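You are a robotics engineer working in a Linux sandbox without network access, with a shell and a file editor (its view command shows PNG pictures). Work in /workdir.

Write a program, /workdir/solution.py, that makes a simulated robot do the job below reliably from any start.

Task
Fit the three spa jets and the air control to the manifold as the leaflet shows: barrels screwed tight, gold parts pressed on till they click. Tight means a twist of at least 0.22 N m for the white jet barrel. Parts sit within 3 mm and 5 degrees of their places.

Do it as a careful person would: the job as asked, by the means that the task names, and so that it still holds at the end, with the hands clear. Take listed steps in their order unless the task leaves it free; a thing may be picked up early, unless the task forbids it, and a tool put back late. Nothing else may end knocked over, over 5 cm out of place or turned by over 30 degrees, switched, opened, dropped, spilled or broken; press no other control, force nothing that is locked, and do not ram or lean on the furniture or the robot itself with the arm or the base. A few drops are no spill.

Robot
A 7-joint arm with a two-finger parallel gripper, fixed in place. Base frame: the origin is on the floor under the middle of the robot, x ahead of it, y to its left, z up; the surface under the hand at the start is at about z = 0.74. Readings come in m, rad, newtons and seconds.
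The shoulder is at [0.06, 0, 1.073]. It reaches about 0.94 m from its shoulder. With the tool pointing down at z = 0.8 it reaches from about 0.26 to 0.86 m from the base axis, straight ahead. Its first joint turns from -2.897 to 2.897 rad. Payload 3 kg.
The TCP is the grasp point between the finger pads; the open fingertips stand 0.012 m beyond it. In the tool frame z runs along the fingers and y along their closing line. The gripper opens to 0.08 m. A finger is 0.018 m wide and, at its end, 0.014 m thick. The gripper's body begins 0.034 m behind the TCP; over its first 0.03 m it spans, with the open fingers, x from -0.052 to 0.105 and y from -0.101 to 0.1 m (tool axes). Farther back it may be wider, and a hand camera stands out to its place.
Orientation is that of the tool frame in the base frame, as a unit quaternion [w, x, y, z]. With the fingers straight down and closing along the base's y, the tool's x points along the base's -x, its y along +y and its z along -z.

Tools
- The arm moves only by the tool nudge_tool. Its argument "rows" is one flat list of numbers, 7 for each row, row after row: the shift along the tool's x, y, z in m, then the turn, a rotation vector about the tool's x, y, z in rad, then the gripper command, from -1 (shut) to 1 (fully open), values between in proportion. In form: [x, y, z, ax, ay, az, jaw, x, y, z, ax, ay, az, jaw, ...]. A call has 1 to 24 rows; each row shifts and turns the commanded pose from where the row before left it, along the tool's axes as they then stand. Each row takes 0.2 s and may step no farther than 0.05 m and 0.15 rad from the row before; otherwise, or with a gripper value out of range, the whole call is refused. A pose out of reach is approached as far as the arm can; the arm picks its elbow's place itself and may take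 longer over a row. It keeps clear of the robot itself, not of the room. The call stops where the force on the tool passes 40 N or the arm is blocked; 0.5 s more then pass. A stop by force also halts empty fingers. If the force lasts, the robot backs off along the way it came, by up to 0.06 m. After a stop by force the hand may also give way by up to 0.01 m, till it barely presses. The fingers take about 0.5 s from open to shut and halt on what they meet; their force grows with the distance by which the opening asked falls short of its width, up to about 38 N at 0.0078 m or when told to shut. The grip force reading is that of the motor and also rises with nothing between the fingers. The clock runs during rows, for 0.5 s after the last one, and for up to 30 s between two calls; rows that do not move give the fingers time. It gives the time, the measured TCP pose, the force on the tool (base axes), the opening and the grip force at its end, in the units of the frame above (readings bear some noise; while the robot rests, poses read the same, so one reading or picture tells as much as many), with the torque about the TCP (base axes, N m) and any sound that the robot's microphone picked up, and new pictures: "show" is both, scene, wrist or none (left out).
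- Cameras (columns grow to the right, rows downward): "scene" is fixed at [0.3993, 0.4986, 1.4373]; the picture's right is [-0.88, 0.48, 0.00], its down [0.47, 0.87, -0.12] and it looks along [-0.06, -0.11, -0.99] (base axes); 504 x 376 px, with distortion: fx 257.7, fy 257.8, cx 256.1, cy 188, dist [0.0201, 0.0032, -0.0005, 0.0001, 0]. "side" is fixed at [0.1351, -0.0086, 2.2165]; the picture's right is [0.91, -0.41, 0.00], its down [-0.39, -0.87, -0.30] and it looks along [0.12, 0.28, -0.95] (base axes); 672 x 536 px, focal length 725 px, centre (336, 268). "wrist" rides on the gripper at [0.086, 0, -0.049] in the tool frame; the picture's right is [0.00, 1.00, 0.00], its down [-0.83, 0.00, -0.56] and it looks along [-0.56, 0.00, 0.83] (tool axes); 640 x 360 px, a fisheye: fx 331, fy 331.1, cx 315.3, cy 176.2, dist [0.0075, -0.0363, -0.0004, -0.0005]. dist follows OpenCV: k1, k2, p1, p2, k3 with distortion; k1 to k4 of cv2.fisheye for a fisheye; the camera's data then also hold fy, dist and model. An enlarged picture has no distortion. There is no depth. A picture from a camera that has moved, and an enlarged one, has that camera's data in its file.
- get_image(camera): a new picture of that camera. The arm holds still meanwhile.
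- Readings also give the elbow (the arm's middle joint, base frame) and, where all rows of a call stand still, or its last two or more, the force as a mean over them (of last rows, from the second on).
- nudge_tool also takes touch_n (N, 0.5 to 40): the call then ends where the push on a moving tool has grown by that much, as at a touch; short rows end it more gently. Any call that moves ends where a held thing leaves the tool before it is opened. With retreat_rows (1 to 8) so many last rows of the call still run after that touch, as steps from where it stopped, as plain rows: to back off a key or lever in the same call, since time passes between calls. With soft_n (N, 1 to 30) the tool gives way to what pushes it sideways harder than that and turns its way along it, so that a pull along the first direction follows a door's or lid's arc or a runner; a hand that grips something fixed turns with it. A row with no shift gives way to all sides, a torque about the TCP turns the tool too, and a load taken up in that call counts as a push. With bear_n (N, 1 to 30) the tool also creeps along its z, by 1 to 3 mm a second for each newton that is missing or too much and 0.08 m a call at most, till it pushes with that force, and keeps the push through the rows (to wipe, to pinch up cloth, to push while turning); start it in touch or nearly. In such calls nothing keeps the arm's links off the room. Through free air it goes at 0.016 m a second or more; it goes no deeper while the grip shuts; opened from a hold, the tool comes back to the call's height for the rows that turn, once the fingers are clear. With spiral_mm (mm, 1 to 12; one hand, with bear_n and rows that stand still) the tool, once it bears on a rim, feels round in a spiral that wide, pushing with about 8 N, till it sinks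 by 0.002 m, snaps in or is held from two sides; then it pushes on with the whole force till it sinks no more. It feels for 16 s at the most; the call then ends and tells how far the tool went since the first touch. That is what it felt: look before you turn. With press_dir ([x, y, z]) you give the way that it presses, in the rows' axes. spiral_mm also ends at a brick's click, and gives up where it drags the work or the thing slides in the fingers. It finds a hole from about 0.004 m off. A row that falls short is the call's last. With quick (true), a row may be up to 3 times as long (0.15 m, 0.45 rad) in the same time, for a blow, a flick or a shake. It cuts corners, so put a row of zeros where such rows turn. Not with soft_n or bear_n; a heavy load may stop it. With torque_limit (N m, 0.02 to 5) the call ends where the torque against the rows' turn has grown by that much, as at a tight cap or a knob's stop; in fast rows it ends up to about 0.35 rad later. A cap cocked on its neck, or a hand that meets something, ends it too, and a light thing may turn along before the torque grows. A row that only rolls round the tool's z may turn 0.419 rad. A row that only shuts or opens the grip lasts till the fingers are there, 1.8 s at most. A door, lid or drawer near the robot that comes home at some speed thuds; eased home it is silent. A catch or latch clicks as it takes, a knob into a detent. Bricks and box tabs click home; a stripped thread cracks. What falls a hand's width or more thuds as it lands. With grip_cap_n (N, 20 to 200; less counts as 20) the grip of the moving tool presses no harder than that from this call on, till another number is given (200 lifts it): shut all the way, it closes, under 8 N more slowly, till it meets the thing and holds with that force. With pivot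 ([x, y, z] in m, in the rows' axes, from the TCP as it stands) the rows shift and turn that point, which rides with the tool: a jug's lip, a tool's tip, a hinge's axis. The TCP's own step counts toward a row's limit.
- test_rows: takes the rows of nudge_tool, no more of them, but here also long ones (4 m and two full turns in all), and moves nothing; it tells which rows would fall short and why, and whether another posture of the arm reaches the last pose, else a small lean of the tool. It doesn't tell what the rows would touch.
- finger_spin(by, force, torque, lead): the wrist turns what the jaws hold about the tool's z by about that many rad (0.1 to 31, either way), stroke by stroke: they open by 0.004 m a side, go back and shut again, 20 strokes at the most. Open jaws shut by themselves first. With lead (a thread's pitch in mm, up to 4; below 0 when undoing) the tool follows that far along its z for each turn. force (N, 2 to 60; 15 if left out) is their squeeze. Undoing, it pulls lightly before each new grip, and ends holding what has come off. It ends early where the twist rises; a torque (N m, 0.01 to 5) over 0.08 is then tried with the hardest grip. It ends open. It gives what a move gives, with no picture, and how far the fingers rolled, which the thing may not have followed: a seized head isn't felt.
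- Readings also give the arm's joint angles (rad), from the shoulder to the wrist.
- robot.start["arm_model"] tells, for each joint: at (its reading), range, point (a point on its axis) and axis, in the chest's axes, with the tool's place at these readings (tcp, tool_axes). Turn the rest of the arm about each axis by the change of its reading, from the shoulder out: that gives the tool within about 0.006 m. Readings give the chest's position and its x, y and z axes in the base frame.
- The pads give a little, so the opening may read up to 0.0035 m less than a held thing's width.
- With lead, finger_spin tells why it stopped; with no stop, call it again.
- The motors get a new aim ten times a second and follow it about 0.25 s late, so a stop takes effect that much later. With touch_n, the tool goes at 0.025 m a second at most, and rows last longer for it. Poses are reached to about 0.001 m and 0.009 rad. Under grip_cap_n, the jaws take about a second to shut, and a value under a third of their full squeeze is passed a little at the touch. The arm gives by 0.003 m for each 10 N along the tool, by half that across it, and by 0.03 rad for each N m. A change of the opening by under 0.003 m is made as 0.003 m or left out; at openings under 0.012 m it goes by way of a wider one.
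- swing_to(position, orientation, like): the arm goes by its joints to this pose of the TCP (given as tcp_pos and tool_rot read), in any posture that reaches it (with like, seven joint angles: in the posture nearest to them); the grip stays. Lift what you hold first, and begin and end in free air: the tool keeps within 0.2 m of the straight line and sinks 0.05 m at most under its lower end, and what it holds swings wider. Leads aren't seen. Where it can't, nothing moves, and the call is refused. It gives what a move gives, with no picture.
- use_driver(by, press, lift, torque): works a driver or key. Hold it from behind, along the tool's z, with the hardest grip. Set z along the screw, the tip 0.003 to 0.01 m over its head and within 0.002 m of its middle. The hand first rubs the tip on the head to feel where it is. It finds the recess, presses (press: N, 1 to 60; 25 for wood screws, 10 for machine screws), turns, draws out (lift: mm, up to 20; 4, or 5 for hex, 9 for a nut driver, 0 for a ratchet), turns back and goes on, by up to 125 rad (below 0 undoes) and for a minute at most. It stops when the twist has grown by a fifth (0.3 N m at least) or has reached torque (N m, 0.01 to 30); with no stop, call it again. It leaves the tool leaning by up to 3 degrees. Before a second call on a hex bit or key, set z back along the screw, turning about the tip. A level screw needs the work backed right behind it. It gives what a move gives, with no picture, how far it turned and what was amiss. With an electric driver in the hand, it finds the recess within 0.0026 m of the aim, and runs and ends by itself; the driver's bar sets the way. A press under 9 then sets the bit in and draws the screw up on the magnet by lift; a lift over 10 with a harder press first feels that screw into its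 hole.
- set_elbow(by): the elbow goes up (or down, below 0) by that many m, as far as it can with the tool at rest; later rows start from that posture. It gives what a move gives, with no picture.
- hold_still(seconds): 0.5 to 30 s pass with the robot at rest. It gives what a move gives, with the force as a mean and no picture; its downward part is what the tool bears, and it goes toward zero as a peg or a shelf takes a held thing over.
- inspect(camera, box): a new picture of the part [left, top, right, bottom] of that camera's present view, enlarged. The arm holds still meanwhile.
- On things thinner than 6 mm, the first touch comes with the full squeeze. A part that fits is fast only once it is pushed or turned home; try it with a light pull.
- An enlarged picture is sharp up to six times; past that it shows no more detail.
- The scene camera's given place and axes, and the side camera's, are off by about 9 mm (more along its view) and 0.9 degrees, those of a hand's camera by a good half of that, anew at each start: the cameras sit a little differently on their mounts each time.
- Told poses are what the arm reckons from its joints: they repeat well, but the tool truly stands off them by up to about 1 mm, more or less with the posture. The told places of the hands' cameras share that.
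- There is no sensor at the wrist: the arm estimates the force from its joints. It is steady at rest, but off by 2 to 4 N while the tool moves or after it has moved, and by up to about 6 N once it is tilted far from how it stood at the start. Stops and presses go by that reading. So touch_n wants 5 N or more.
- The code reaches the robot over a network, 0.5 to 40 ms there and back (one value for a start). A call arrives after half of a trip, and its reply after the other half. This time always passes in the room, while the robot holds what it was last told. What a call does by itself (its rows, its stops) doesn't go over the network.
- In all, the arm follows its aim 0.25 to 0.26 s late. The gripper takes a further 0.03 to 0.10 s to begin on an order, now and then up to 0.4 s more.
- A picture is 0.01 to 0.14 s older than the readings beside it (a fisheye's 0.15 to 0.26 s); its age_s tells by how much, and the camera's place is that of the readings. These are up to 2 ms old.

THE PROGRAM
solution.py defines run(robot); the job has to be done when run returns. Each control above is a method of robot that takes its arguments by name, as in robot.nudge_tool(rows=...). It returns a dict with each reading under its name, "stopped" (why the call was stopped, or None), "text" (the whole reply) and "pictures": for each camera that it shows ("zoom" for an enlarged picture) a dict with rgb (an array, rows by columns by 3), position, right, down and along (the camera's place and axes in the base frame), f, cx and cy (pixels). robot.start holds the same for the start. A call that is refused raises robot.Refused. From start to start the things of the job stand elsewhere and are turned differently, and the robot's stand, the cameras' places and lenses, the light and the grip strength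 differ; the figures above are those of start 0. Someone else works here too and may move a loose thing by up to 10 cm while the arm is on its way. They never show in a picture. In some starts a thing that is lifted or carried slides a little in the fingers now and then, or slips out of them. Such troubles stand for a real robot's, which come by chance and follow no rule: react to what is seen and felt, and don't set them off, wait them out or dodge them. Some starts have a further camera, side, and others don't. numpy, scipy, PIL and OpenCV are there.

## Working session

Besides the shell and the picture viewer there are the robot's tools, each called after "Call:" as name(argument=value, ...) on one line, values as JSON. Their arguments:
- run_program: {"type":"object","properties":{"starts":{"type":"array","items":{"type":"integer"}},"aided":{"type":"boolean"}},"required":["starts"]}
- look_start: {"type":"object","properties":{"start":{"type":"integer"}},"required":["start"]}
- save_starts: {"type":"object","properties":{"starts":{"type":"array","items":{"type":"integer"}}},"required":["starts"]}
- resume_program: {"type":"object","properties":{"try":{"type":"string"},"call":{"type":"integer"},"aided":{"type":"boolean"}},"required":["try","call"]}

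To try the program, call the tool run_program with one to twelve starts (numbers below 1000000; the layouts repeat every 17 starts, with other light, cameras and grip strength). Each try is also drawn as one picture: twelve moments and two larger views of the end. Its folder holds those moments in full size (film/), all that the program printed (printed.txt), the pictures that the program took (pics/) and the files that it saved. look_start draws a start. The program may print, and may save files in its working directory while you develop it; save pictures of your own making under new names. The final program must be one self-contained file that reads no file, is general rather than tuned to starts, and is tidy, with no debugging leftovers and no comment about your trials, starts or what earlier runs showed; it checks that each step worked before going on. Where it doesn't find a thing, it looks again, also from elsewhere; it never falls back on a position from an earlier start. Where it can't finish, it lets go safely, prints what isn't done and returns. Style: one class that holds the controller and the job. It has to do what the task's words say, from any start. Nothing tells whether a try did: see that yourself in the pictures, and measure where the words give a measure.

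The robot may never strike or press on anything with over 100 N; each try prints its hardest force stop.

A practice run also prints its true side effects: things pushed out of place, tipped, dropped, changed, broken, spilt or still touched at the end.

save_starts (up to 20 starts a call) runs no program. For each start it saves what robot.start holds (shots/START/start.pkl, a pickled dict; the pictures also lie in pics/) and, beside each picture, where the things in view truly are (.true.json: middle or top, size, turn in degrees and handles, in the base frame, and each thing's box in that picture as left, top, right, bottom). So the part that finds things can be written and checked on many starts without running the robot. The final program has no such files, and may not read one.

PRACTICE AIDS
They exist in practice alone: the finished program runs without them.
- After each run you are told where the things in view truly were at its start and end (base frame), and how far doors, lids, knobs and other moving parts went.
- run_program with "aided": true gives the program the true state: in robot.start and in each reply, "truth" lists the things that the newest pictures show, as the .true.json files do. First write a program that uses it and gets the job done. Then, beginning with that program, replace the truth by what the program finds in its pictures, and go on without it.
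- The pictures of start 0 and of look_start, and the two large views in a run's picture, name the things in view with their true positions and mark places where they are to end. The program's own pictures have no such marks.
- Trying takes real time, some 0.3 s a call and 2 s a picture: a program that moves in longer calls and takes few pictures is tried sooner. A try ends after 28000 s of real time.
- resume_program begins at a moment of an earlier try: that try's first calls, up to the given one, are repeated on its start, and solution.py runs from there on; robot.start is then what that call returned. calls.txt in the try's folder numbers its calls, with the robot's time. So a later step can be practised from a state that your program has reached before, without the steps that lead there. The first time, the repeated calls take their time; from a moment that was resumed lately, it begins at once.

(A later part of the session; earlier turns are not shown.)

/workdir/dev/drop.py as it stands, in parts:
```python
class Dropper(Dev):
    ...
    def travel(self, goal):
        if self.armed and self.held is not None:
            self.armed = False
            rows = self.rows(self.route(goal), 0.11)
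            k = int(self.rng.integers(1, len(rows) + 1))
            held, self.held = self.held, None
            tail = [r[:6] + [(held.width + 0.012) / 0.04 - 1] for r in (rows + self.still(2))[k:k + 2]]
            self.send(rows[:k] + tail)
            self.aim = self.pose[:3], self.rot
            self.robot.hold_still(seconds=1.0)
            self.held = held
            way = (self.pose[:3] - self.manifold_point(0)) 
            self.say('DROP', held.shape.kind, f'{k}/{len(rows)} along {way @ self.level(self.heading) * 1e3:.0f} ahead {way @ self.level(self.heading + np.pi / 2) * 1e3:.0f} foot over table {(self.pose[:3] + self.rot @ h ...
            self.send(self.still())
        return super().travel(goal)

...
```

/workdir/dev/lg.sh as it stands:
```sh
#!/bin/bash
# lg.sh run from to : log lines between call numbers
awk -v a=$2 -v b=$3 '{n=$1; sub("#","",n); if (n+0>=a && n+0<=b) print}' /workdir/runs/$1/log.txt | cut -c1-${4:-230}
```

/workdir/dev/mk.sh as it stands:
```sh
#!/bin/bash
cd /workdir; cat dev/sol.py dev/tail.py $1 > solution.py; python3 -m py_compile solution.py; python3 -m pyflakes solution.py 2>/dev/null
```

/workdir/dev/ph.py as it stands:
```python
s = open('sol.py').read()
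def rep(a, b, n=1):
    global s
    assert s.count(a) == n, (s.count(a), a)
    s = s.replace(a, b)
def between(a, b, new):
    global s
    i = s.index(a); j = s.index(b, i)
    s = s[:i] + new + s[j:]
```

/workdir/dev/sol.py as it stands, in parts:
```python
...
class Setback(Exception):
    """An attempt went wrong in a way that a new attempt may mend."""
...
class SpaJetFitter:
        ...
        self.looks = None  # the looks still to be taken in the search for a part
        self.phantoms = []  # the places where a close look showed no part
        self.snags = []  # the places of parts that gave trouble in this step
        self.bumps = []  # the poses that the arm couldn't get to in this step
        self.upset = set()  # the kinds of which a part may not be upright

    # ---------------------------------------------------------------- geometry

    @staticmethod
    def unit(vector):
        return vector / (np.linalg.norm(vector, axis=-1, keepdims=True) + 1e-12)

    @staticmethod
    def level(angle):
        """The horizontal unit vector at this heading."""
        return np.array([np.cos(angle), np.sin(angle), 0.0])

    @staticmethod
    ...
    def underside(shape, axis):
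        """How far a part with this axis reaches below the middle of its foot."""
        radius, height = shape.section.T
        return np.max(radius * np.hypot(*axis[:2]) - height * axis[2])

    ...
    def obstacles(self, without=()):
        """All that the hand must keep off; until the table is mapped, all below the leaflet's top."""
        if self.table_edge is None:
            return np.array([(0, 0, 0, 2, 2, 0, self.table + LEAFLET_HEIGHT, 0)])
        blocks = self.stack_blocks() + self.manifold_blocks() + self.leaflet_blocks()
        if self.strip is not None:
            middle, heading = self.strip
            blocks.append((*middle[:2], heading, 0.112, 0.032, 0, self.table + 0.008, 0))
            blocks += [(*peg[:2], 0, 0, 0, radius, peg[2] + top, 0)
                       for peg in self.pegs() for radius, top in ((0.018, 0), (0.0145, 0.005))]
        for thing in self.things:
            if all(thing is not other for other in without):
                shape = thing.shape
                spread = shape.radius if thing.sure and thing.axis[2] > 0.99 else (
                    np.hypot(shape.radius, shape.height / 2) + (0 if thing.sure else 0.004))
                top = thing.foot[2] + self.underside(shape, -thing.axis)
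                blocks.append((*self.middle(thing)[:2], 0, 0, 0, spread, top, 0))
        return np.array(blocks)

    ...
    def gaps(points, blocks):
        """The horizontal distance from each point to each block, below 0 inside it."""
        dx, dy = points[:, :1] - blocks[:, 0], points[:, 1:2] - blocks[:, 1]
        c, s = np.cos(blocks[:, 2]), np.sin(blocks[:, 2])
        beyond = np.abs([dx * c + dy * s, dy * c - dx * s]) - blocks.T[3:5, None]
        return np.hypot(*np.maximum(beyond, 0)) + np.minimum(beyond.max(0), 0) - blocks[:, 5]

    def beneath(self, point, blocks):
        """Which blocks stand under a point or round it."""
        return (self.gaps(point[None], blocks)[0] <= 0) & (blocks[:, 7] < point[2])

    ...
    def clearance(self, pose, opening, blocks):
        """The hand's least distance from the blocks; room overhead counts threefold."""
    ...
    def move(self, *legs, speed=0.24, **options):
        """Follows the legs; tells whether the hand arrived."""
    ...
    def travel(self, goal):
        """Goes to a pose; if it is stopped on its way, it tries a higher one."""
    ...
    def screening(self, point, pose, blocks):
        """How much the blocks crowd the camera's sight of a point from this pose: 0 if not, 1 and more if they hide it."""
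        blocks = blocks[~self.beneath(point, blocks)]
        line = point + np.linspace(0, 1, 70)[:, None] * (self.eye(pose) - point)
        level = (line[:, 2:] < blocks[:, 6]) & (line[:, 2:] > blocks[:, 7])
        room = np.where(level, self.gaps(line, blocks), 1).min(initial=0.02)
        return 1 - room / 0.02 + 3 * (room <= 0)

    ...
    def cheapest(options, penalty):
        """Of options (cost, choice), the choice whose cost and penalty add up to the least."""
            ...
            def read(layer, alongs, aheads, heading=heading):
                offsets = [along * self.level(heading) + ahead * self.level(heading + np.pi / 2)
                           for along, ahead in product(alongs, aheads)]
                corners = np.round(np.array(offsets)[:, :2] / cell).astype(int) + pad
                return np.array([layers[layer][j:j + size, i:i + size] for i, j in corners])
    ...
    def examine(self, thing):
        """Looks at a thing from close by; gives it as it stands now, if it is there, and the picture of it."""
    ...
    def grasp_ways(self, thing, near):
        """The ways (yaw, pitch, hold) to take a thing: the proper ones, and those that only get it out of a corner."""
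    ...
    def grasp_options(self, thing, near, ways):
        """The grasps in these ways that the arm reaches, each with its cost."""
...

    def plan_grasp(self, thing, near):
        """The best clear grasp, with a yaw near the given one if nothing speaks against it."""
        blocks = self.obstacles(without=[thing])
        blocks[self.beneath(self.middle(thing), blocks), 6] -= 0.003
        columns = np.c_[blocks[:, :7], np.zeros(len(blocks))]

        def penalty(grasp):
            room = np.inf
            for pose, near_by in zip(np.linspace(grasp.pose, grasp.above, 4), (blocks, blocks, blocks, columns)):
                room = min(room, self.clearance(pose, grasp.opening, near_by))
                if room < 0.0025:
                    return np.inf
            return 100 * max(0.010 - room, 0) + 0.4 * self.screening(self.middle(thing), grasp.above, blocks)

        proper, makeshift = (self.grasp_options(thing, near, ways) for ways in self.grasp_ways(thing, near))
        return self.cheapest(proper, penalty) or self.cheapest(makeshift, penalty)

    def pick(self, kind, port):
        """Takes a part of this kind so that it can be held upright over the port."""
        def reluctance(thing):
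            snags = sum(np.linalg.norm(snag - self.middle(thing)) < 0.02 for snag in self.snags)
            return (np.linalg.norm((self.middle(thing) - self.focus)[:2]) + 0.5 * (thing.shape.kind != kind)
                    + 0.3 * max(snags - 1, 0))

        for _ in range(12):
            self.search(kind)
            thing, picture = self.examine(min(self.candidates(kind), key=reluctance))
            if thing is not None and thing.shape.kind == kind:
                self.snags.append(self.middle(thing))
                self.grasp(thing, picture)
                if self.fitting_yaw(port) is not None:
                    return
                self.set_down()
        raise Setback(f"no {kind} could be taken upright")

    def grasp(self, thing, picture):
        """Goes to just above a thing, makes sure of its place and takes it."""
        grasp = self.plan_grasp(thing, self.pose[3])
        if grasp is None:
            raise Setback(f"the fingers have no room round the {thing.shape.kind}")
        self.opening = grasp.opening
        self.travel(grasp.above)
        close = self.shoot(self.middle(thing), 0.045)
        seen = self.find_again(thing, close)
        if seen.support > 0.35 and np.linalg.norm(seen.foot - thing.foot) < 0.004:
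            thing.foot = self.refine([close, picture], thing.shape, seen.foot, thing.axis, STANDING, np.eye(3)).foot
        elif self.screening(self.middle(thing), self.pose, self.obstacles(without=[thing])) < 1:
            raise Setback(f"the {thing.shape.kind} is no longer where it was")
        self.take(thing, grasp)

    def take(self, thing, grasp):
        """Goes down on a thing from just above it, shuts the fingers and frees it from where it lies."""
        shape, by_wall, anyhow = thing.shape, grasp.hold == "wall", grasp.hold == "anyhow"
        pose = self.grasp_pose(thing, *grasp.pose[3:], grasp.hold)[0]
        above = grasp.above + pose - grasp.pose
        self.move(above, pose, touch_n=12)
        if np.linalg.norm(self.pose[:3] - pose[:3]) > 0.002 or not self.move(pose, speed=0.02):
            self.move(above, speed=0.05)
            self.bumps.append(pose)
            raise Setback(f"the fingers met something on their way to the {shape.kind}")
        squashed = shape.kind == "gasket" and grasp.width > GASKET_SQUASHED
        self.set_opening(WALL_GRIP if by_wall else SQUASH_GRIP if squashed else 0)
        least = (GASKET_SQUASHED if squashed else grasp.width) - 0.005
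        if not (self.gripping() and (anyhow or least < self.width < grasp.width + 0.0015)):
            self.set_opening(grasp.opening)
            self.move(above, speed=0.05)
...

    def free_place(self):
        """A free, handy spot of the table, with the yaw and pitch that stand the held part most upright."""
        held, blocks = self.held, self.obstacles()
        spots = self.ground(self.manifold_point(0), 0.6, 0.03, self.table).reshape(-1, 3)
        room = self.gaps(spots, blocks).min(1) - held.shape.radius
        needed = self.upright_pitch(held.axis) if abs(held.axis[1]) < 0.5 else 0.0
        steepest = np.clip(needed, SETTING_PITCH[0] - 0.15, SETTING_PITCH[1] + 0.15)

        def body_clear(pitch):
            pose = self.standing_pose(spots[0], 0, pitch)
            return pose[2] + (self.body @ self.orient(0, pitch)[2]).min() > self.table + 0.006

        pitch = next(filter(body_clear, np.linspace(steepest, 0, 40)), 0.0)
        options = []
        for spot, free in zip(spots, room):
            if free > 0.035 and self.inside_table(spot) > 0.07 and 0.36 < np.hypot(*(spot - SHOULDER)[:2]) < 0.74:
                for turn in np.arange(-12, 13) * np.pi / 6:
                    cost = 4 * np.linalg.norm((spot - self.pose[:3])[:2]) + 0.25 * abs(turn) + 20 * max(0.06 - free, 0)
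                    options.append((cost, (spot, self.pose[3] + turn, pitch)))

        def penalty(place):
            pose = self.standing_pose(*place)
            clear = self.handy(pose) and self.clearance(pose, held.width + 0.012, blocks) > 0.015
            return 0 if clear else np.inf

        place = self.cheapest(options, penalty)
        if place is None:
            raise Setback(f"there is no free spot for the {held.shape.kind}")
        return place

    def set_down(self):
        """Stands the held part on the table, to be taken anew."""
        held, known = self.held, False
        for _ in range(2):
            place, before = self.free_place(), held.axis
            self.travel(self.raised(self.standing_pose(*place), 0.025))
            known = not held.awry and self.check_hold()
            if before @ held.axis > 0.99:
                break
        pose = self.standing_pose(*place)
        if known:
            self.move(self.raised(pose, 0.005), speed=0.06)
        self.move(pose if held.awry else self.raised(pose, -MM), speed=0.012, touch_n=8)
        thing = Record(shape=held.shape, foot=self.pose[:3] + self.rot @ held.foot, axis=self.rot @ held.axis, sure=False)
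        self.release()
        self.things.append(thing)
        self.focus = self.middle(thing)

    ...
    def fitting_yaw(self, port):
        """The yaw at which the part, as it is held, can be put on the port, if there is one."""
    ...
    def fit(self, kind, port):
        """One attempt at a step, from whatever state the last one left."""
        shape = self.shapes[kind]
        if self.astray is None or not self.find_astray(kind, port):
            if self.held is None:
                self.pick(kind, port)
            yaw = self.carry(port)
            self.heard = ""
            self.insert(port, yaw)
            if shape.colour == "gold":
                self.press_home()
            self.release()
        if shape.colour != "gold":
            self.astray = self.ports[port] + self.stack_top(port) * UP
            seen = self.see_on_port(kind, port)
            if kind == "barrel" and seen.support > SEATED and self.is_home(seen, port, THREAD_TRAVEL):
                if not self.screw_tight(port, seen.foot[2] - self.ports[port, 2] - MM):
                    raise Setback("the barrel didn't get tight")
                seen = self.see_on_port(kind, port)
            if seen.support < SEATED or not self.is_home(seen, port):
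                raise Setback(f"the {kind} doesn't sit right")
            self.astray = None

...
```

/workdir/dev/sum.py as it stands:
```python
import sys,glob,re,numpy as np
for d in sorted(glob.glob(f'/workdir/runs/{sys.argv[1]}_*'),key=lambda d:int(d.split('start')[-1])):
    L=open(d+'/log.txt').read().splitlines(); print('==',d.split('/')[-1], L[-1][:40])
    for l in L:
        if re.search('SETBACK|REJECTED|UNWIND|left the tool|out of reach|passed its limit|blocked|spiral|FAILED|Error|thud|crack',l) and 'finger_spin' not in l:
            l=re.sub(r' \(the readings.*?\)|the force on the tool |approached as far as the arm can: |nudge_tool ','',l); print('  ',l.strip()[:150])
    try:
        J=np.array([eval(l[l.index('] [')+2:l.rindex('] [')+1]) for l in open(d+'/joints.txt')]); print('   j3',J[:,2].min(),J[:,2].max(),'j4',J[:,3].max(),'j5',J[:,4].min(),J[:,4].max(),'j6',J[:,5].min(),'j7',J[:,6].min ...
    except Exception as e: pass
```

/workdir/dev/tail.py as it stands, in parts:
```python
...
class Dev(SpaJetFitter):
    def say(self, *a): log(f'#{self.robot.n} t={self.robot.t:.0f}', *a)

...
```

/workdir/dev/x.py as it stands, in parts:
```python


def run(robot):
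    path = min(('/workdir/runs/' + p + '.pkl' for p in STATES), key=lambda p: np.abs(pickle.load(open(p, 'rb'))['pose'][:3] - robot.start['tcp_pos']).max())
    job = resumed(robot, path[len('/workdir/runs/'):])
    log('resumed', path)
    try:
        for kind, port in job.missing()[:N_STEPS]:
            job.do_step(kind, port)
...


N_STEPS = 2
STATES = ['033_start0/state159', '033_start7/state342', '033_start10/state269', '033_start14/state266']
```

```bash
cd /workdir/dev; python3 - <<'EOF'
exec(open('ph.py').read())
between('''        for thing in self.things:
            if all(thing is not other for other in without):''','''    @staticmethod
    def middle(thing):''','''        blocks += [self.block(thing) for thing in self.things if all(thing is not other for other in without)]
        return np.array(blocks)

    def block(self, thing):
        """The block that holds a loose part."""
        shape = thing.shape
        spread = shape.radius if thing.sure and thing.axis[2] > 0.99 else (
            np.hypot(shape.radius, shape.height / 2) + (0 if thing.sure else 0.004))
        return *self.middle(thing)[:2], 0, 0, 0, spread, thing.foot[2] + self.underside(shape, -thing.axis), 0

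''')
between('''    def plan_grasp(self, thing, near):''','''    def pick(self, kind, port):''','''    def plan_grasp(self, thing, near, without=(), room=0.0025):
        """The best grasp with this much room round the hand, its yaw near the given one if nothing speaks against it."""
        blocks = self.obstacles(without=[thing, *without])
        blocks[self.beneath(self.middle(thing), blocks), 6] -= 0.003
        columns = np.c_[blocks[:, :7], np.zeros(len(blocks))]

        def penalty(grasp):
            least = np.inf
            for pose, near_by in zip(np.linspace(grasp.pose, grasp.above, 4), (blocks, blocks, blocks, columns)):
                least = min(least, self.clearance(pose, grasp.opening, near_by))
                if least < room:
                    return np.inf
            return 100 * max(0.010 - least, 0) + 0.4 * self.screening(self.middle(thing), grasp.above, blocks)

        proper, makeshift = (self.grasp_options(thing, near, ways) for ways in self.grasp_ways(thing, near))
        return self.cheapest(proper, penalty) or self.cheapest(makeshift, penalty)

''')
between('''            if thing is not None and thing.shape.kind == kind:''','''        self.opening = grasp.opening
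        self.travel(grasp.above)''','''            if thing is None or thing.shape.kind != kind:
                continue
            self.snags.append(self.middle(thing))
            grasp = self.plan_grasp(thing, self.pose[3])
            if grasp is None and self.make_room(thing):
                continue
            self.fetch(thing, picture, grasp or self.plan_grasp(thing, self.pose[3], room=-0.002))
            if self.fitting_yaw(port) is not None:
                return
            self.set_down()
        raise Setback(f"no {kind} could be taken upright")

    def make_room(self, thing):
        """Stands a part that keeps the hand from this one farther off; tells whether there was such a part."""
        others = [other for other in self.things if other is not thing]
        grasp = self.plan_grasp(thing, self.heading, others) or self.plan_grasp(thing, self.heading, others, -0.002)
        for other in others if grasp else ():
            if min(self.clearance(pose, grasp.opening, np.array([self.block(other)]))
                   for pose in np.linspace(grasp.pose, grasp.above, 4)) < 0.0025:
                other, picture = self.examine(other)
                if other is not None:
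                    self.fetch(other, picture, self.plan_grasp(other, self.pose[3]))
                    self.set_down(shunned=self.middle(thing))
                self.focus = self.middle(thing)
                return True
        return False

    def fetch(self, thing, picture, grasp):
        """Goes to just above a thing, makes sure of its place and takes it."""
        if grasp is None:
            raise Setback(f"the fingers have no room round the {thing.shape.kind}")
''')
rep('''        if np.linalg.norm(self.pose[:3] - pose[:3]) > 0.002 or not self.move(pose, speed=0.02):
''','''        short = np.linalg.norm(self.pose[:3] - pose[:3])
        if not (short < 0.005 if anyhow else short < 0.002 and self.move(pose, speed=0.02)):
''')
rep('''    def free_place(self):''','''    def free_place(self, shunned):''')
rep('''        room = self.gaps(spots, blocks).min(1) - held.shape.radius
''','''        if shunned is not None:
            spots = spots[np.linalg.norm(spots - shunned, axis=1) > 0.24]
        room = self.gaps(spots, blocks).min(1) - held.shape.radius
''')
rep('''    def set_down(self):
        """Stands the held part on the table, to be taken anew."""''','''    def set_down(self, shunned=None):
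        """Stands the held part on the table, well away from a shunned place, to be taken anew."""''')
rep("self.free_place(), held.axis","self.free_place(shunned), held.axis")
rep('''            if self.held is None:
                self.pick(kind, port)
''','''            if self.held is not None and self.held.shape is not shape:
                self.set_down()
            if self.held is None:
                self.pick(kind, port)
''')
open('sol.py','w').write(s)
s=open('tail.py').read()
rep('''    def set_down(self):
        super().set_down()''','''    def make_room(self, thing):
        self.say('MAKE ROOM')
        return super().make_room(thing)

    def set_down(self, shunned=None):
        super().set_down(shunned)''')
open('tail.py','w').write(s)
EOF
sed -i 's/SETBACK|REJECTED/SETBACK|MAKE ROOM|REJECTED/' sum.py; sed -i "s/^STATES = .*/STATES = ['033_start14\/state266']/; s/^N_STEPS = 2/N_STEPS = 1/" x.py; cd ..; dev/mk.sh dev/x.py; grep -n "self.grasp(" dev/sol.py
```

```text
(no output)
```

Call:
resume_program(try="033_start14", call=266, aided=true)

```text
start 14: the program ran to its end; ended at 1290 s after 99 calls; force stops 0; side effects: none; picture: runs/045_start14/film.png
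truly, at the start (base frame, m): black gasket middle [0.17, 0.46, 0.76], turned -45.0 degrees; blue nozzle middle [0.151, 0.542, 0.754], turned 99.0 degrees; silver ball spout middle [0.661, 0.249, 0.756], turned -169.0 degrees; black gasket middle [0.226, 0.516, 0.76], turned -45.0 degrees; blue nozzle middle [0.197, 0.678, 0.754], turned -174.0 degrees; silver ball spout middle [0.392, 0.269, 0.756], turned -162.0 degrees; black gasket middle [0.283, 0.573, 0.76], turned -45.0 degrees; blue nozzle middle [0.167, 0.623, 0.754], turned -76.0 degrees; silver ball spout middle [0.536, 0.019, 0.756], turned 74.0 degrees; red air spool middle [0.661, 0.031, 0.76], turned -131.0 degrees; white jet barrel middle [0.294, 0.33, 0.763], turned -71.0 degrees; gold face ring middle [0.724, 0.3, 0.752], turned 105.0 degrees; white jet barrel middle [0.182, 0.344, 0.763], turned 147.0 degrees; gold face ring middle [0.396, 0.157, 0.752], turned -169.0 degrees; white jet barrel middle [0.412, 0.479, 0.763], turned 75.0 degrees; gold face ring middle [0.524, 0.45, 0.752], turned -54.0 degrees
truly, at the end (base frame, m): black gasket middle [0.335, 0.437, 0.804], turned -44.0 degrees; silver ball spout middle [0.391, 0.379, 0.86], turned -169.0 degrees; black gasket middle [0.45, 0.322, 0.804], turned -38.0 degrees; blue nozzle middle [0.334, 0.437, 0.824], turned -174.0 degrees; silver ball spout middle [0.45, 0.321, 0.86], turned -73.0 degrees; black gasket middle [0.391, 0.378, 0.804], turned -32.0 degrees; silver ball spout middle [0.467, 0.249, 0.753], turned 126.0 degrees; red air spool middle [0.661, 0.031, 0.76], turned -131.0 degrees; white jet barrel middle [0.45, 0.321, 0.829], turned -5.0 degrees; gold face ring middle [0.724, 0.3, 0.752], turned 105.0 degrees; white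 jet barrel middle [0.334, 0.437, 0.829], turned 133.0 degrees; gold face ring middle [0.571, -0.01, 0.752], turned -169.0 degrees; white jet barrel middle [0.392, 0.379, 0.829], turned -25.0 degrees; gold face ring middle [0.524, 0.45, 0.752], turned -54.0 degrees; gold air knob middle [0.627, 0.114, 0.751], turned -155.0 degrees
The spout for port 4: the fingers have no room round the spout.
The spout for port 4: the fingers met something on their way to the spout.
The spout for port 4: the fingers have no room round the spout.
The spout for port 4: the fingers have no room round the spout.
The spout for port 4: the fingers have no room round the spout.
The spout for port 4: the fingers have no room round the spout.
The spout for port 4: the fingers have no room round the spout.
The spout for port 4: the fingers have no room round the spout.
The spout for port 4: the fingers have no room round the spout.
The spout for port 4: the fingers have no room round the spout.
The spout for port 4: the fingers have no room round the spout.
The spout for port 4: the fingers have no room round the spout.
The spout for port 4: the fingers have no room round the spout.
The spout for port 4: the fingers have no room round the spout.
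```

```bash
cd /workdir; dev/lg.sh 045_start14 275 335 260 | grep -v "loose\| up "; awk '$1>=300 && $1<=330' runs/045_start14/joints.txt | cut -c1-120
```

```text
#275 t=703 MAKE ROOM
#279 t=735 take ring [395.3 157.6 740.8] s=0.94 square yaw 1.66 pitch 0.00 room 11
#282 t=740 held [-0.2  0.  14.1] w=56.1
#284 t=744 hand ring s=0.93 d [ 0.   0.1 -0.3] ax [ 0.  -0.2] true-off [ 0.2 -0.6 -1. ] tilt 0
   #286 nudge_tool {'touch_n': 8} ['stopped in row 3: TOUCH'] F [-0.5, 2.2, 0.5] z 754.8
#288 t=750 set down [570.5 -10.  753.7] tilt 0 pitch -0.00
#293 t=762 MAKE ROOM
#293 t=762 SETBACK the fingers have no room round the spout
#293 t=762 ===== spout 3
#298 t=793 MAKE ROOM
#301 t=834 take spout [450.8 246.8 757. ] s=0.89 anyhow yaw 3.75 pitch 0.80 room -2
   #302 nudge_tool {'touch_n': 12} ['stopped in row 3: TOUCH'] F [-1.6, 1.9, 0.8] z 764.3
#303 t=839 SETBACK the fingers met something on their way to the spout
#303 t=839 ===== spout 3
#309 t=856 MAKE ROOM
#309 t=856 SETBACK the fingers have no room round the spout
#309 t=856 ===== spout 3
#314 t=885 MAKE ROOM
#314 t=885 SETBACK the fingers have no room round the spout
#314 t=885 ===== spout 3
#319 t=922 MAKE ROOM
#319 t=922 SETBACK the fingers have no room round the spout
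#319 t=922 ===== spout 3
#324 t=959 MAKE ROOM
#324 t=959 SETBACK the fingers have no room round the spout
#324 t=959 ===== spout 3
#329 t=997 MAKE ROOM
#329 t=997 SETBACK the fingers have no room round the spout
#329 t=997 ===== spout 3
#334 t=1034 MAKE ROOM
#334 t=1034 SETBACK the fingers have no room round the spout
#334 t=1034 ===== spout 3
300 nudge_tool [0.433, 0.226, 0.799] [-0.93, 0.87, 1.1, 2.62, -2.86, 0.62, -1.17] [0.278, -0.17, 1.247]
302 nudge_tool [0.46, 0.246, 0.764] [-0.86, 1.07, 1.01, 2.49, -2.87, 0.66, -1.3] [0.309, -0.179, 1.185]
303 nudge_tool [0.432, 0.226, 0.798] [-0.98, 0.96, 1.11, 2.63, -2.83, 0.65, -1.28] [0.276, -0.191, 1.226]
304 nudge_tool [0.458, 0.224, 0.842] [-0.51, 0.37, 0.97, 2.47, -0.7, 0.61, -0.5] [0.232, -0.018, 1.35]
305 nudge_tool [0.461, 0.224, 0.87] [-0.64, 0.28, 1.09, 2.52, -0.48, 0.55, -0.45] [0.202, -0.015, 1.367]
308 nudge_tool [0.423, 0.238, 0.855] [-0.36, 0.17, 0.89, 2.61, -0.32, 0.44, 0.56] [0.18, 0.023, 1.376]
310 nudge_tool [0.46, 0.224, 0.87] [-0.66, 0.28, 1.11, 2.52, -0.5, 0.55, -0.44] [0.203, -0.017, 1.366]
313 nudge_tool [0.423, 0.237, 0.856] [-0.39, 0.17, 0.91, 2.61, -0.32, 0.44, 0.55] [0.181, 0.021, 1.376]
315 nudge_tool [0.461, 0.224, 0.87] [-0.66, 0.28, 1.1, 2.52, -0.5, 0.56, -0.44] [0.203, -0.017, 1.366]
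318 nudge_tool [0.423, 0.237, 0.855] [-0.38, 0.17, 0.9, 2.61, -0.32, 0.44, 0.55] [0.181, 0.022, 1.376]
320 nudge_tool [0.46, 0.223, 0.87] [-0.65, 0.28, 1.1, 2.52, -0.48, 0.55, -0.45] [0.202, -0.015, 1.367]
323 nudge_tool [0.423, 0.237, 0.855] [-0.4, 0.18, 0.92, 2.62, -0.34, 0.44, 0.57] [0.182, 0.02, 1.375]
325 nudge_tool [0.46, 0.224, 0.87] [-0.66, 0.28, 1.11, 2.52, -0.5, 0.55, -0.45] [0.202, -0.017, 1.366]
328 nudge_tool [0.423, 0.237, 0.855] [-0.38, 0.17, 0.91, 2.62, -0.32, 0.44, 0.54] [0.181, 0.021, 1.376]
330 nudge_tool [0.46, 0.224, 0.87] [-0.67, 0.29, 1.12, 2.52, -0.51, 0.56, -0.44] [0.204, -0.019, 1.366]
```

```bash
cd /workdir/dev; python3 - <<'EOF'
exec(open('ph.py').read())
rep("if not (short < 0.005 if anyhow else","if not (short < 0.014 if anyhow else")
open('sol.py','w').write(s)
EOF
cd ..; dev/mk.sh dev/drop.py
```

```text
(no output)
```

Call:
run_program(starts=[19,21,23,29], aided=true)

```text
start 19: the program ran to its end; ended at 4271 s after 1860 calls; force stops 0; side effects: jet eye0 on the floor; picture: runs/046_start19/film.png
truly, at the start (base frame, m): black gasket middle [0.218, 0.488, 0.76], turned -46.0 degrees; blue nozzle middle [0.272, 0.4, 0.754], turned 146.0 degrees; silver ball spout middle [0.668, 0.0, 0.756], turned -32.0 degrees; black gasket middle [0.275, 0.544, 0.76], turned -46.0 degrees; blue nozzle middle [0.388, 0.502, 0.754], turned -66.0 degrees; silver ball spout middle [0.621, 0.285, 0.756], turned -159.0 degrees; black gasket middle [0.332, 0.6, 0.76], turned -46.0 degrees; blue nozzle middle [0.127, 0.368, 0.754], turned 70.0 degrees; silver ball spout middle [0.426, 0.454, 0.756], turned -127.0 degrees; red air spool middle [0.702, 0.29, 0.76], turned 14.0 degrees; white jet barrel middle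 [0.294, 0.734, 0.763], turned 74.0 degrees; gold face ring middle [0.506, 0.065, 0.752], turned 56.0 degrees; white jet barrel middle [0.306, 0.248, 0.763], turned -92.0 degrees; gold face ring middle [0.749, 0.07, 0.752], turned -16.0 degrees; white jet barrel middle [0.094, 0.553, 0.763], turned 67.0 degrees; gold face ring middle [0.48, 0.392, 0.752], turned -153.0 degrees
truly, at the end (base frame, m): black gasket middle [0.391, 0.38, 0.804], turned -37.0 degrees; blue nozzle middle [0.257, 0.651, 0.752], turned 122.0 degrees; silver ball spout middle [0.162, 0.255, 0.016], turned 40.0 degrees; black gasket middle [0.45, 0.321, 0.804], turned -52.0 degrees; blue nozzle middle [0.45, 0.321, 0.824], turned -156.0 degrees; silver ball spout middle [0.449, 0.321, 0.86], turned -159.0 degrees; black gasket middle [0.283, 0.506, 0.75], turned -49.0 degrees; blue nozzle middle [0.392, 0.379, 0.824], turned 70.0 degrees; silver ball spout middle [0.48, 0.5, 0.752], turned 22.0 degrees; red air spool middle [0.508, 0.263, 0.826], turned -49.0 degrees; white jet barrel middle [0.294, 0.734, 0.763], turned 74.0 degrees; gold face ring middle [0.506, 0.065, 0.752], turned 56.0 degrees; white jet barrel middle [0.45, 0.321, 0.829], turned -23.0 degrees; gold face ring middle [0.749, 0.07, 0.752], turned -16.0 degrees; white jet barrel middle [0.392, 0.379, 0.829], turned 157.0 degrees; gold face ring middle [0.45, 0.321, 0.855], turned 128.0 degrees
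The gasket for port 2: the gasket slipped out of the fingers.
The gasket for port 3: the gasket slipped out of the fingers.
The gasket for port 4: the gasket slipped out of the fingers.
The gasket for port 4: the fingers have no room round the gasket.
The gasket for port 4: the fingers have no room round the gasket.
The gasket for port 4: the fingers have no room round the gasket.
The gasket for port 4: the fingers have no room round the gasket.
The gasket for port 4: the fingers have no room round the gasket.
The gasket for port 4: the fingers have no room round the gasket.
The gasket for port 4: the fingers have no room round the gasket.
The nozzle for port 2: the nozzle slipped out of the fingers.
The nozzle for port 3: the nozzle slipped out of the fingers.
The barrel for port 2: the barrel slipped out of the fingers.
The barrel for port 3: the barrel slipped out of the fingers.
The spout for port 2: the spout slipped out of the fingers.
The spout for port 3: the spout slipped out of the fingers.
The spout for port 3: no spout could be taken upright.
The spout for port 3: no spout could be taken upright.
The spout for port 3: no spout could be taken upright.
The spout for port 3: no spout could be taken upright.
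The spout for port 3: no spout could be taken upright.
The spout for port 3: no spout could be taken upright.
The spout for port 3: no spout could be taken upright.
The ring for port 2: the ring slipped out of the fingers.
The spool for port 1: the spool slipped out of the fingers.
The cap for port 1: the cap slipped out of the fingers.

start 21: the program ran to its end; ended at 4317 s after 2063 calls; force stops 1, the hardest at 40 N; side effects: none; picture: runs/046_start21/film.png
truly, at the start (base frame, m): black gasket middle [0.149, 0.538, 0.76], turned -42.0 degrees; blue nozzle middle [0.37, 0.588, 0.754], turned 64.0 degrees; silver ball spout middle [0.521, 0.127, 0.756], turned -97.0 degrees; black gasket middle [0.203, 0.598, 0.76], turned -42.0 degrees; blue nozzle middle [-0.109, 0.615, 0.754], turned 30.0 degrees; silver ball spout middle [0.606, 0.242, 0.756], turned 76.0 degrees; black gasket middle [0.257, 0.657, 0.76], turned -42.0 degrees; blue nozzle middle [0.108, 0.809, 0.754], turned -163.0 degrees; silver ball spout middle [0.741, 0.229, 0.756], turned 26.0 degrees; red air spool middle [0.536, 0.278, 0.76], turned -4.0 degrees; white jet barrel middle [-0.047, 0.653, 0.763], turned -25.0 degrees; gold face ring middle [0.414, 0.465, 0.752], turned 105.0 degrees; white jet barrel middle [0.077, 0.747, 0.763], turned -30.0 degrees; gold face ring middle [0.393, 0.247, 0.752], turned -90.0 degrees; white jet barrel middle [0.024, 0.572, 0.763], turned 179.0 degrees; gold face ring middle [0.656, 0.33, 0.752], turned -88.0 degrees
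truly, at the end (base frame, m): black gasket middle [0.322, 0.449, 0.804], turned -8.0 degrees; blue nozzle middle [0.411, 0.571, 0.753], turned 68.0 degrees; silver ball spout middle [0.321, 0.449, 0.86], turned -98.0 degrees; black gasket middle [0.263, 0.507, 0.804], turned 117.0 degrees; silver ball spout middle [0.379, 0.391, 0.86], turned 85.0 degrees; black gasket middle [0.379, 0.391, 0.804], turned -96.0 degrees; blue nozzle middle [0.379, 0.392, 0.824], turned 106.0 degrees; silver ball spout middle [0.741, 0.229, 0.756], turned 26.0 degrees; red air spool middle [0.438, 0.334, 0.826], turned -3.0 degrees; white jet barrel middle [0.321, 0.45, 0.829], turned 40.0 degrees; gold face ring middle [0.379, 0.392, 0.855], turned -99.0 degrees; white jet barrel middle [0.379, 0.392, 0.829], turned -46.0 degrees; gold face ring middle [0.321, 0.45, 0.855], turned 1.0 degrees; white jet barrel middle [0.126, 0.356, 0.763], turned 9.0 degrees; gold face ring middle [0.656, 0.33, 0.752], turned -88.0 degrees; gold air knob middle [0.438, 0.334, 0.846], turned -148.0 degrees
The gasket for port 2: the gasket slipped out of the fingers.
The gasket for port 3: the gasket slipped out of the fingers.
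The gasket for port 3: the fingers missed the gasket.
The gasket for port 4: the gasket slipped out of the fingers.
The nozzle for port 2: the nozzle slipped out of the fingers.
The nozzle for port 3: the nozzle slipped out of the fingers.
The nozzle for port 3: the fingers met something on their way to the nozzle.
The nozzle for port 4: no nozzle could be taken upright.
The nozzle for port 4: no nozzle could be taken upright.
The nozzle for port 4: no nozzle could be taken upright.
The nozzle for port 4: no nozzle could be taken upright.
The nozzle for port 4: no nozzle could be taken upright.
The nozzle for port 4: no nozzle could be taken upright.
The nozzle for port 4: no nozzle could be taken upright.
The nozzle for port 4: no nozzle could be taken upright.
The barrel for port 2: the barrel slipped out of the fingers.
The barrel for port 3: the barrel doesn't sit right.
The spout for port 2: the spout slipped out of the fingers.
The spout for port 3: the spout slipped out of the fingers.
The ring for port 2: the ring slipped out of the fingers.
The ring for port 3: the ring slipped out of the fingers.
The spool for port 1: the spool slipped out of the fingers.
The cap for port 1: the cap slipped out of the fingers.

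start 23: the program ran to its end; ended at 3037 s after 1125 calls; force stops 0; side effects: none; picture: runs/046_start23/film.png
truly, at the start (base frame, m): black gasket middle [0.513, 0.266, 0.76], turned -79.0 degrees; blue nozzle middle [0.771, 0.459, 0.754], turned 20.0 degrees; silver ball spout middle [0.496, -0.466, 0.756], turned -26.0 degrees; black gasket middle [0.592, 0.281, 0.76], turned -79.0 degrees; blue nozzle middle [0.671, 0.6, 0.754], turned -171.0 degrees; silver ball spout middle [0.809, -0.442, 0.756], turned -52.0 degrees; black gasket middle [0.67, 0.297, 0.76], turned -79.0 degrees; blue nozzle middle [0.499, 0.382, 0.754], turned -139.0 degrees; silver ball spout middle [0.744, -0.174, 0.756], turned -100.0 degrees; red air spool middle [0.696, -0.354, 0.76], turned 98.0 degrees; white jet barrel middle [0.719, 0.391, 0.763], turned -17.0 degrees; gold face ring middle [0.526, -0.041, 0.752], turned 56.0 degrees; white jet barrel middle [0.533, 0.474, 0.763], turned 36.0 degrees; gold face ring middle [0.619, -0.218, 0.752], turned 98.0 degrees; white jet barrel middle [0.879, 0.293, 0.763], turned -32.0 degrees; gold face ring middle [0.509, -0.341, 0.752], turned -115.0 degrees
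truly, at the end (base frame, m): black gasket middle [0.646, 0.169, 0.818], turned -76.0 degrees; blue nozzle middle [0.771, 0.459, 0.754], turned 20.0 degrees; silver ball spout middle [0.645, 0.009, 0.86], turned -26.0 degrees; black gasket middle [0.636, 0.237, 0.746], turned -42.0 degrees; blue nozzle middle [0.671, 0.6, 0.754], turned -171.0 degrees; silver ball spout middle [0.809, -0.442, 0.756], turned -52.0 degrees; black gasket middle [0.644, 0.009, 0.804], turned -55.0 degrees; blue nozzle middle [0.645, 0.009, 0.824], turned -120.0 degrees; silver ball spout middle [0.659, -0.418, 0.752], turned 138.0 degrees; red air spool middle [0.645, -0.073, 0.826], turned -81.0 degrees; white jet barrel middle [0.719, 0.391, 0.763], turned -17.0 degrees; gold face ring middle [0.645, 0.009, 0.855], turned 165.0 degrees; white jet barrel middle [0.533, 0.474, 0.763], turned 36.0 degrees; gold face ring middle [0.619, -0.218, 0.752], turned 98.0 degrees; white jet barrel middle [0.645, 0.009, 0.829], turned -67.0 degrees; gold face ring middle [0.509, -0.341, 0.752], turned -115.0 degrees
The gasket for port 2: the gasket slipped out of the fingers.
The gasket for port 2: the fingers met something on their way to the gasket.
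The gasket for port 2: the fingers missed the gasket.
The gasket for port 2: the gasket clung to its peg.
The gasket for port 3: the gasket slipped out of the fingers.
The gasket for port 3: the gasket is no longer where it was.
The gasket for port 3: the gasket is no longer where it was.
The gasket for port 3: the gasket is no longer where it was.
The gasket for port 3: the gasket is no longer where it was.
The gasket for port 3: the fingers met something on their way to the gasket.
The gasket for port 3: the fingers met something on their way to the gasket.
The gasket for port 3: the fingers have no room round the gasket.
The gasket for port 4: the fingers missed the gasket.
The gasket for port 4: the gasket slipped out of the fingers.
The gasket for port 4: the gasket slipped out of the fingers.
The gasket for port 4: the fingers missed the gasket.
The gasket for port 4: the fingers missed the gasket.
The gasket for port 4: the gasket slipped out of the fingers.
The gasket for port 4: the gasket slipped out of the fingers.
The gasket for port 4: the gasket slipped out of the fingers.
The nozzle for port 2: the nozzle slipped out of the fingers.
The barrel for port 2: the barrel is no longer where it was.
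The barrel for port 2: the barrel slipped out of the fingers.
The spout for port 2: the spout slipped out of the fingers.
The ring for port 2: the ring slipped out of the fingers.
The spool for port 1: the spool slipped out of the fingers.
The cap for port 1: the cap slipped out of the fingers.

start 29: the program ran to its end; ended at 10074 s after 4219 calls; force stops 2, the hardest at 40 N; side effects: none; picture: runs/046_start29/film.png
truly, at the start (base frame, m): black gasket middle [0.273, 0.577, 0.76], turned -32.0 degrees; blue nozzle middle [0.353, 0.829, 0.754], turned 135.0 degrees; silver ball spout middle [0.526, 0.267, 0.756], turned -140.0 degrees; black gasket middle [0.315, 0.645, 0.76], turned -32.0 degrees; blue nozzle middle [0.111, 0.801, 0.754], turned 1.0 degrees; silver ball spout middle [0.481, 0.517, 0.756], turned 159.0 degrees; black gasket middle [0.357, 0.713, 0.76], turned -32.0 degrees; blue nozzle middle [0.412, 0.592, 0.754], turned -121.0 degrees; silver ball spout middle [0.574, 0.095, 0.756], turned 144.0 degrees; red air spool middle [0.735, 0.228, 0.76], turned 65.0 degrees; white jet barrel middle [0.226, 0.771, 0.763], turned 11.0 degrees; gold face ring middle [0.712, -0.014, 0.752], turned -9.0 degrees; white jet barrel middle [0.088, 0.619, 0.763], turned 16.0 degrees; gold face ring middle [0.674, 0.144, 0.752], turned -65.0 degrees; white jet barrel middle [0.467, 0.641, 0.763], turned -165.0 degrees; gold face ring middle [0.438, 0.329, 0.752], turned 165.0 degrees
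truly, at the end (base frame, m): black gasket middle [0.521, 0.392, 0.804], turned -29.0 degrees; blue nozzle middle [0.463, 0.45, 0.824], turned 33.0 degrees; silver ball spout middle [0.462, 0.45, 0.86], turned 145.0 degrees; black gasket middle [0.406, 0.508, 0.804], turned 80.0 degrees; blue nozzle middle [0.405, 0.508, 0.824], turned 110.0 degrees; silver ball spout middle [0.52, 0.392, 0.86], turned 69.0 degrees; black gasket middle [0.462, 0.45, 0.804], turned -9.0 degrees; blue nozzle middle [0.521, 0.392, 0.824], turned 167.0 degrees; silver ball spout middle [0.492, 0.239, 0.752], turned 32.0 degrees; red air spool middle [1.005, 0.036, 0.754], turned -30.0 degrees; white jet barrel middle [0.404, 0.508, 0.829], turned -36.0 degrees; gold face ring middle [0.462, 0.45, 0.855], turned 4.0 degrees; white jet barrel middle [0.52, 0.392, 0.829], turned 4.0 degrees; gold face ring middle [0.379, 0.218, 0.752], turned 71.0 degrees; white jet barrel middle [0.462, 0.45, 0.829], turned -47.0 degrees; gold face ring middle [0.52, 0.392, 0.855], turned -159.0 degrees
The gasket for port 2: the gasket slipped out of the fingers.
The gasket for port 3: the gasket slipped out of the fingers.
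The gasket for port 3: no gasket could be taken upright.
The gasket for port 3: no gasket could be taken upright.
The gasket for port 3: no gasket could be taken upright.
The gasket for port 3: no gasket could be taken upright.
The gasket for port 4: the gasket slipped out of the fingers.
The gasket for port 4: the gasket slipped out of the fingers.
The nozzle for port 2: the nozzle slipped out of the fingers.
The nozzle for port 3: the nozzle slipped out of the fingers.
The nozzle for port 4: the nozzle slipped out of the fingers.
The barrel for port 2: the barrel slipped out of the fingers.
The barrel for port 2: the barrel slipped out of the fingers.
The barrel for port 3: the barrel slipped out of the fingers.
The barrel for port 3: the barrel had shifted in the fingers.
The barrel for port 4: the barrel slipped out of the fingers.
The spout for port 2: the spout slipped out of the fingers.
The spout for port 3: the spout slipped out of the fingers.
The spout for port 4: no spout could be taken upright.
The spout for port 4: no spout could be taken upright.
The spout for port 4: no spout could be taken upright.
The spout for port 4: no spout could be taken upright.
The spout for port 4: no spout could be taken upright.
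The spout for port 4: no spout could be taken upright.
The spout for port 4: no spout could be taken upright.
The spout for port 4: no spout could be taken upright.
The ring for port 2: the ring slipped out of the fingers.
The ring for port 3: the ring slipped out of the fingers.
The spool for port 1: the spool slipped out of the fingers.
```

```bash
cd /workdir; for r in 19 21 23 29; do echo == $r; grep "DROP\|FAILED\| OK " runs/046_start$r/log.txt | awk '/DROP/{d=$0; next} {print d " -> " $1,$3,$4,$5; d=""}' | sed 's/t=[0-9]* DROP//; s/foot over table/h/' | cut -c1-110; done
```

```text
== 19
#44  gasket 20/23 along -42 ahead -19 h 102 -> #94 OK gasket 1
#121  gasket 5/19 along 249 ahead -31 h 46 -> #158 OK gasket 2
#186  gasket 9/15 along 176 ahead -31 h 86 -> #224 FAILED gasket 3
#234  nozzle 1/17 along 130 ahead -84 h 50 -> #255 OK nozzle 1
#267  nozzle 6/19 along 112 ahead 50 h 82 -> #369 OK nozzle 2
#378  barrel 4/12 along -14 ahead 83 h 85 -> #406 OK barrel 1
#418  barrel 14/20 along 96 ahead 14 h 103 -> #449 OK barrel 2
#459  spout 13/19 along 43 ahead -59 h 100 -> #536 OK spout 1
#587  spout 22/27 along 7 ahead 5 h 151 -> #1742 FAILED spout 2
#1753  ring 1/18 along -13 ahead -81 h 63 -> #1783 OK ring 1
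#1792  spool 6/14 along -178 ahead -73 h 70 -> #1830 OK spool 0
#1839  cap 11/15 along -122 ahead 10 h 127 -> #1859 OK cap 0
== 21
#44  gasket 3/22 along 264 ahead -86 h 43 -> #83 OK gasket 1
#111  gasket 8/12 along 48 ahead 1 h 102 -> #152 OK gasket 2
#164  gasket 11/14 along 123 ahead -18 h 102 -> #204 OK gasket 3
#213  nozzle 10/13 along -40 ahead 0 h 102 -> #315 OK nozzle 1
#366  nozzle 20/26 along 100 ahead 27 h 101 -> #432 OK nozzle 2
 -> #1680 FAILED nozzle 3
#1689  barrel 17/22 along 0 ahead 13 h 118 -> #1720 OK barrel 1
#1732  barrel 12/23 along 198 ahead 46 h 80 -> #1883 OK barrel 2
#1902  spout 16/17 along -41 ahead 0 h 123 -> #1907 OK spout 1
#1919  spout 22/23 along 41 ahead 0 h 124 -> #1924 OK spout 2
#1934  ring 9/18 along -29 ahead -38 h 157 -> #1954 OK ring 1
#1966  ring 2/18 along -154 ahead 94 h 82 -> #1986 OK ring 2
#1995  spool 7/10 along -123 ahead -0 h 102 -> #2019 OK spool 0
#2028  cap 15/17 along -122 ahead 0 h 118 -> #2062 OK cap 0
== 23
#45  gasket 9/22 along 175 ahead -2 h 98 -> #129 OK gasket 1
#220  gasket 15/19 along 62 ahead -16 h 103 -> #605 FAILED gasket 2
 -> #742 FAILED gasket 3
#751  nozzle 18/22 along -21 ahead 9 h 103 -> #775 OK nozzle 1
#816  barrel 6/31 along 377 ahead 51 h 35 -> #845 OK barrel 1
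#859  spout 1/14 along -198 ahead -85 h 49 -> #1034 OK spout 1
#1043  ring 5/14 along -70 ahead 70 h 129 -> #1063 OK ring 1
#1072  spool 7/21 along -282 ahead -30 h 44 -> #1093 OK spool 0
#1102  cap 1/16 along -338 ahead 24 h 24 -> #1124 OK cap 0
== 29
#45  gasket 17/18 along -41 ahead -18 h 95 -> #89 OK gasket 1
#116  gasket 5/19 along 256 ahead 8 h 43 -> #1831 OK gasket 2
#1895  gasket 12/16 along 144 ahead -14 h 102 -> #1986 OK gasket 3
#1995  nozzle 14/18 along -23 ahead -5 h 102 -> #2019 OK nozzle 1
#2047  nozzle 11/20 along 168 ahead 7 h 91 -> #2101 OK nozzle 2
#2113  nozzle 21/23 along 122 ahead -0 h 93 -> #2138 OK nozzle 3
#2147  barrel 4/17 along 113 ahead -99 h 58 -> #2263 OK barrel 1
#2275  barrel 11/15 along 59 ahead 13 h 119 -> #2333 OK barrel 2
#2345  barrel 16/19 along 123 ahead 1 h 119 -> #2434 OK barrel 3
#2443  spout 13/14 along -40 ahead -0 h 124 -> #2467 OK spout 1
#2479  spout 12/22 along -69 ahead 58 h 117 -> #2617 OK spout 2
 -> #4022 FAILED spout 3
#4031  ring 8/16 along -35 ahead 45 h 157 -> #4051 OK ring 1
#4063  ring 15/22 along -44 ahead 15 h 157 -> #4084 OK ring 2
#4093  spool 11/13 along -123 ahead -0 h 95 -> #4218 FAILED spool 0
```

```bash
cd /workdir; f(){ dev/lg.sh 046_start$1 $2 $3 400 | grep -v "^   #\|things -" | sed 's/ t=[0-9]*//; s/true-off/T/; s/  */ /g' | cut -c1-${4:-125}; }; echo "--19 spout"; f 19 587 690 | head -40; echo "--21 nozzle"; f 21 432 500 | head -30
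```

```text
--19 spout
#587 DROP spout 22/27 along 7 ahead 5 foot over table 151
#588 SETBACK the spout slipped out of the fingers
#588 ===== spout 2
#590 port spout s=0.44 d [ -2.3 1.8 -25.4] ax [-1.3 0.2] T [ 59.6 -59.7 24.2] tilt 0
#592 overview [392.4 378.3 740.6]
#594 stack [391.7 378.9 802.6]
#598 loose spout s=0.42 d [ 9.8 -8.6 34.2] ax [ 2.1 -173.6] T [ 47.5 -49.2 -34.8] tilt 0
#598 loose spout s=0.40 d [ 7.2 -3.7 35.3] ax [ 27.7 -77.1] T [ 50.1 -54.2 -35.9] tilt 0
#598 under [392.3 321.7 740.6]
#600 under [448.9 378.2 740.6]
#602 stack [449.7 320.9 802.6]
#606 loose spout s=0.49 d [ 4.5 -4.2 -11.5] ax [ 65.3 135.7] T [ -5.2 4.3 -14.5] tilt 0
#606 loose spout s=0.36 d [-16.1 1.1 20.8] ax [96.8 44.9] T [ 15.5 -1. -46.8] tilt 0
#606 under [321.7 392.5 740.6]
#608 under [378.3 449. 740.6]
#610 under [463. 250.9 740.6]
#612 under [519.6 307.4 740.6]
#614 stack [333.7 437.1 802.6]
#618 loose spout s=0.47 d [-0. 0.2 3.7] ax [107.2 134.5] T [ 115.4 -116.3 25.3] tilt 0
#618 loose spout s=0.00 d [-35.2 1.5 -28.6] ax [93.1 42.5] T [181.5 62.5 -50.4] tilt 109
#618 stack [507.5 262.9 802.6]
#622 loose spout s=0.51 d [ 27.7 7.6 -12.9] ax [78.5 45.1] T [-86.2 50.5 41.9] tilt 0
#622 loose spout s=0.00 d [ 8.6 -30.1 50.4] ax [97.7 46.2] T [-67.1 88.2 -21.5] tilt 0
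#622 overview [477.3 463. 740.6]
#624 overview [293.3 279.3 740.6]
#626 overview [576.1 194.3 740.6]
#628 overview [661. 279. 740.6]
#630 overview [477. 95.3 740.6]
#632 overview [208.7 562.3 740.6]
#634 overview [293.6 647. 740.6]
#636 up spout s=0.55 d [ 3.1 1.5 -0. ] ax [-0. 0.] T [-0.5 -3.5 -5.2] tilt 109
#636 overview [109.6 463.3 740.6]
#638 overview [759.7 10.3 740.6]
#640 overview [844.7 95. 740.6]
#642 overview [660.7 -88.7 740.6]
#644 overview [ 25. 746.3 740.6]
#646 up nozzle s=0.50 d [-3.1 2.5 -0. ] ax [-0. 0.] T [ 5.8 -2.9 -3. ] tilt 113
#646 overview [109.9 831. 740.6]
#648 overview [-74.1 647.3 740.6]
#652 up spout s=0.51 d [ 0.8 5.4 -0. ] ax [ 0. -0.] T [ 5. -6.3 -5.2] tilt 109
--21 nozzle
#432 port nozzle s=0.98 d [0. 0.4 1. ] ax [-0.2 0.1] T [-0.8 0.4 -1. ] tilt 0
#432 OK nozzle 2
#432 ===== nozzle 3
#437 loose nozzle s=0.99 d [-0.5 0.6 -0.6] ax [ 72.2 165.2] T [ 0. 0.1 -0.1] tilt 72
#439 up nozzle s=0.98 d [-0.1 0.2 0. ] ax [-52.7 14. ] T [ 0.1 -0.1 -0.1] tilt 72
#439 take nozzle [424.2 566.5 748.8] s=0.99 anyhow yaw 1.31 pitch -0.00 room 18
#441 held [ 0.2 -13.7 11.1] w=29.6
#445 set down [410.4 570.2 752.6] tilt 73 pitch -0.00
#450 loose nozzle s=0.99 d [-1.4 0.1 -0.3] ax [ 72.2 165.2] T [ 0.3 0.3 -0.5] tilt 72
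#452 up nozzle s=0.99 d [-0.3 -0.1 -0. ] ax [-52.8 13.9] T [ 0.7 0.4 -0.5] tilt 72
#452 take nozzle [423.6 566.4 748.7] s=0.99 anyhow yaw 1.31 pitch -0.00 room 19
#454 held [ -0.4 -14.1 11.2] w=29.6
#458 set down [410.4 570.2 752.8] tilt 72 pitch 0.00
#463 loose nozzle s=0.99 d [-2.1 -0.7 -0.5] ax [ 72.2 165.2] T [-0.4 0.7 -0.2] tilt 72
#465 up nozzle s=0.98 d [-0.2 0.2 0. ] ax [-52.8 13.9] T [-0.2 0.5 -0.2] tilt 72
#465 take nozzle [423.4 566.9 748.9] s=0.99 anyhow yaw 1.31 pitch -0.00 room 19
#467 held [ 0.2 -12.8 11.3] w=29.6
#471 set down [410.9 570.3 753.2] tilt 72 pitch 0.00
#476 loose nozzle s=0.99 d [-0.9 -0.2 -0.3] ax [ 72.2 165.3] T [ 0.1 0.1 -0.5] tilt 72
#478 up nozzle s=0.99 d [-0.2 -0.1 -0. ] ax [-52.7 13.9] T [ 0.3 0.3 -0.5] tilt 72
#478 take nozzle [425. 566.5 748.7] s=0.99 anyhow yaw 1.31 pitch -0.00 room 18
#480 held [ 0.1 -13.1 11.1] w=30.0
#484 set down [411.1 571.1 753.3] tilt 73 pitch 0.01
#489 loose nozzle s=0.99 d [-1.2 0.3 -0.4] ax [ 72.2 165.2] T [-0.5 0.9 -0.3] tilt 72
#491 up nozzle s=0.99 d [-0.2 0.2 -0. ] ax [-52.7 13.9] T [-0.3 0.7 -0.3] tilt 72
#491 take nozzle [424.6 566.9 748.8] s=0.99 anyhow yaw 1.31 pitch -0.00 room 18
#493 held [ 0. -13.6 10.7] w=30.0
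#497 set down [410.7 570.3 753.6] tilt 72 pitch 0.00
```

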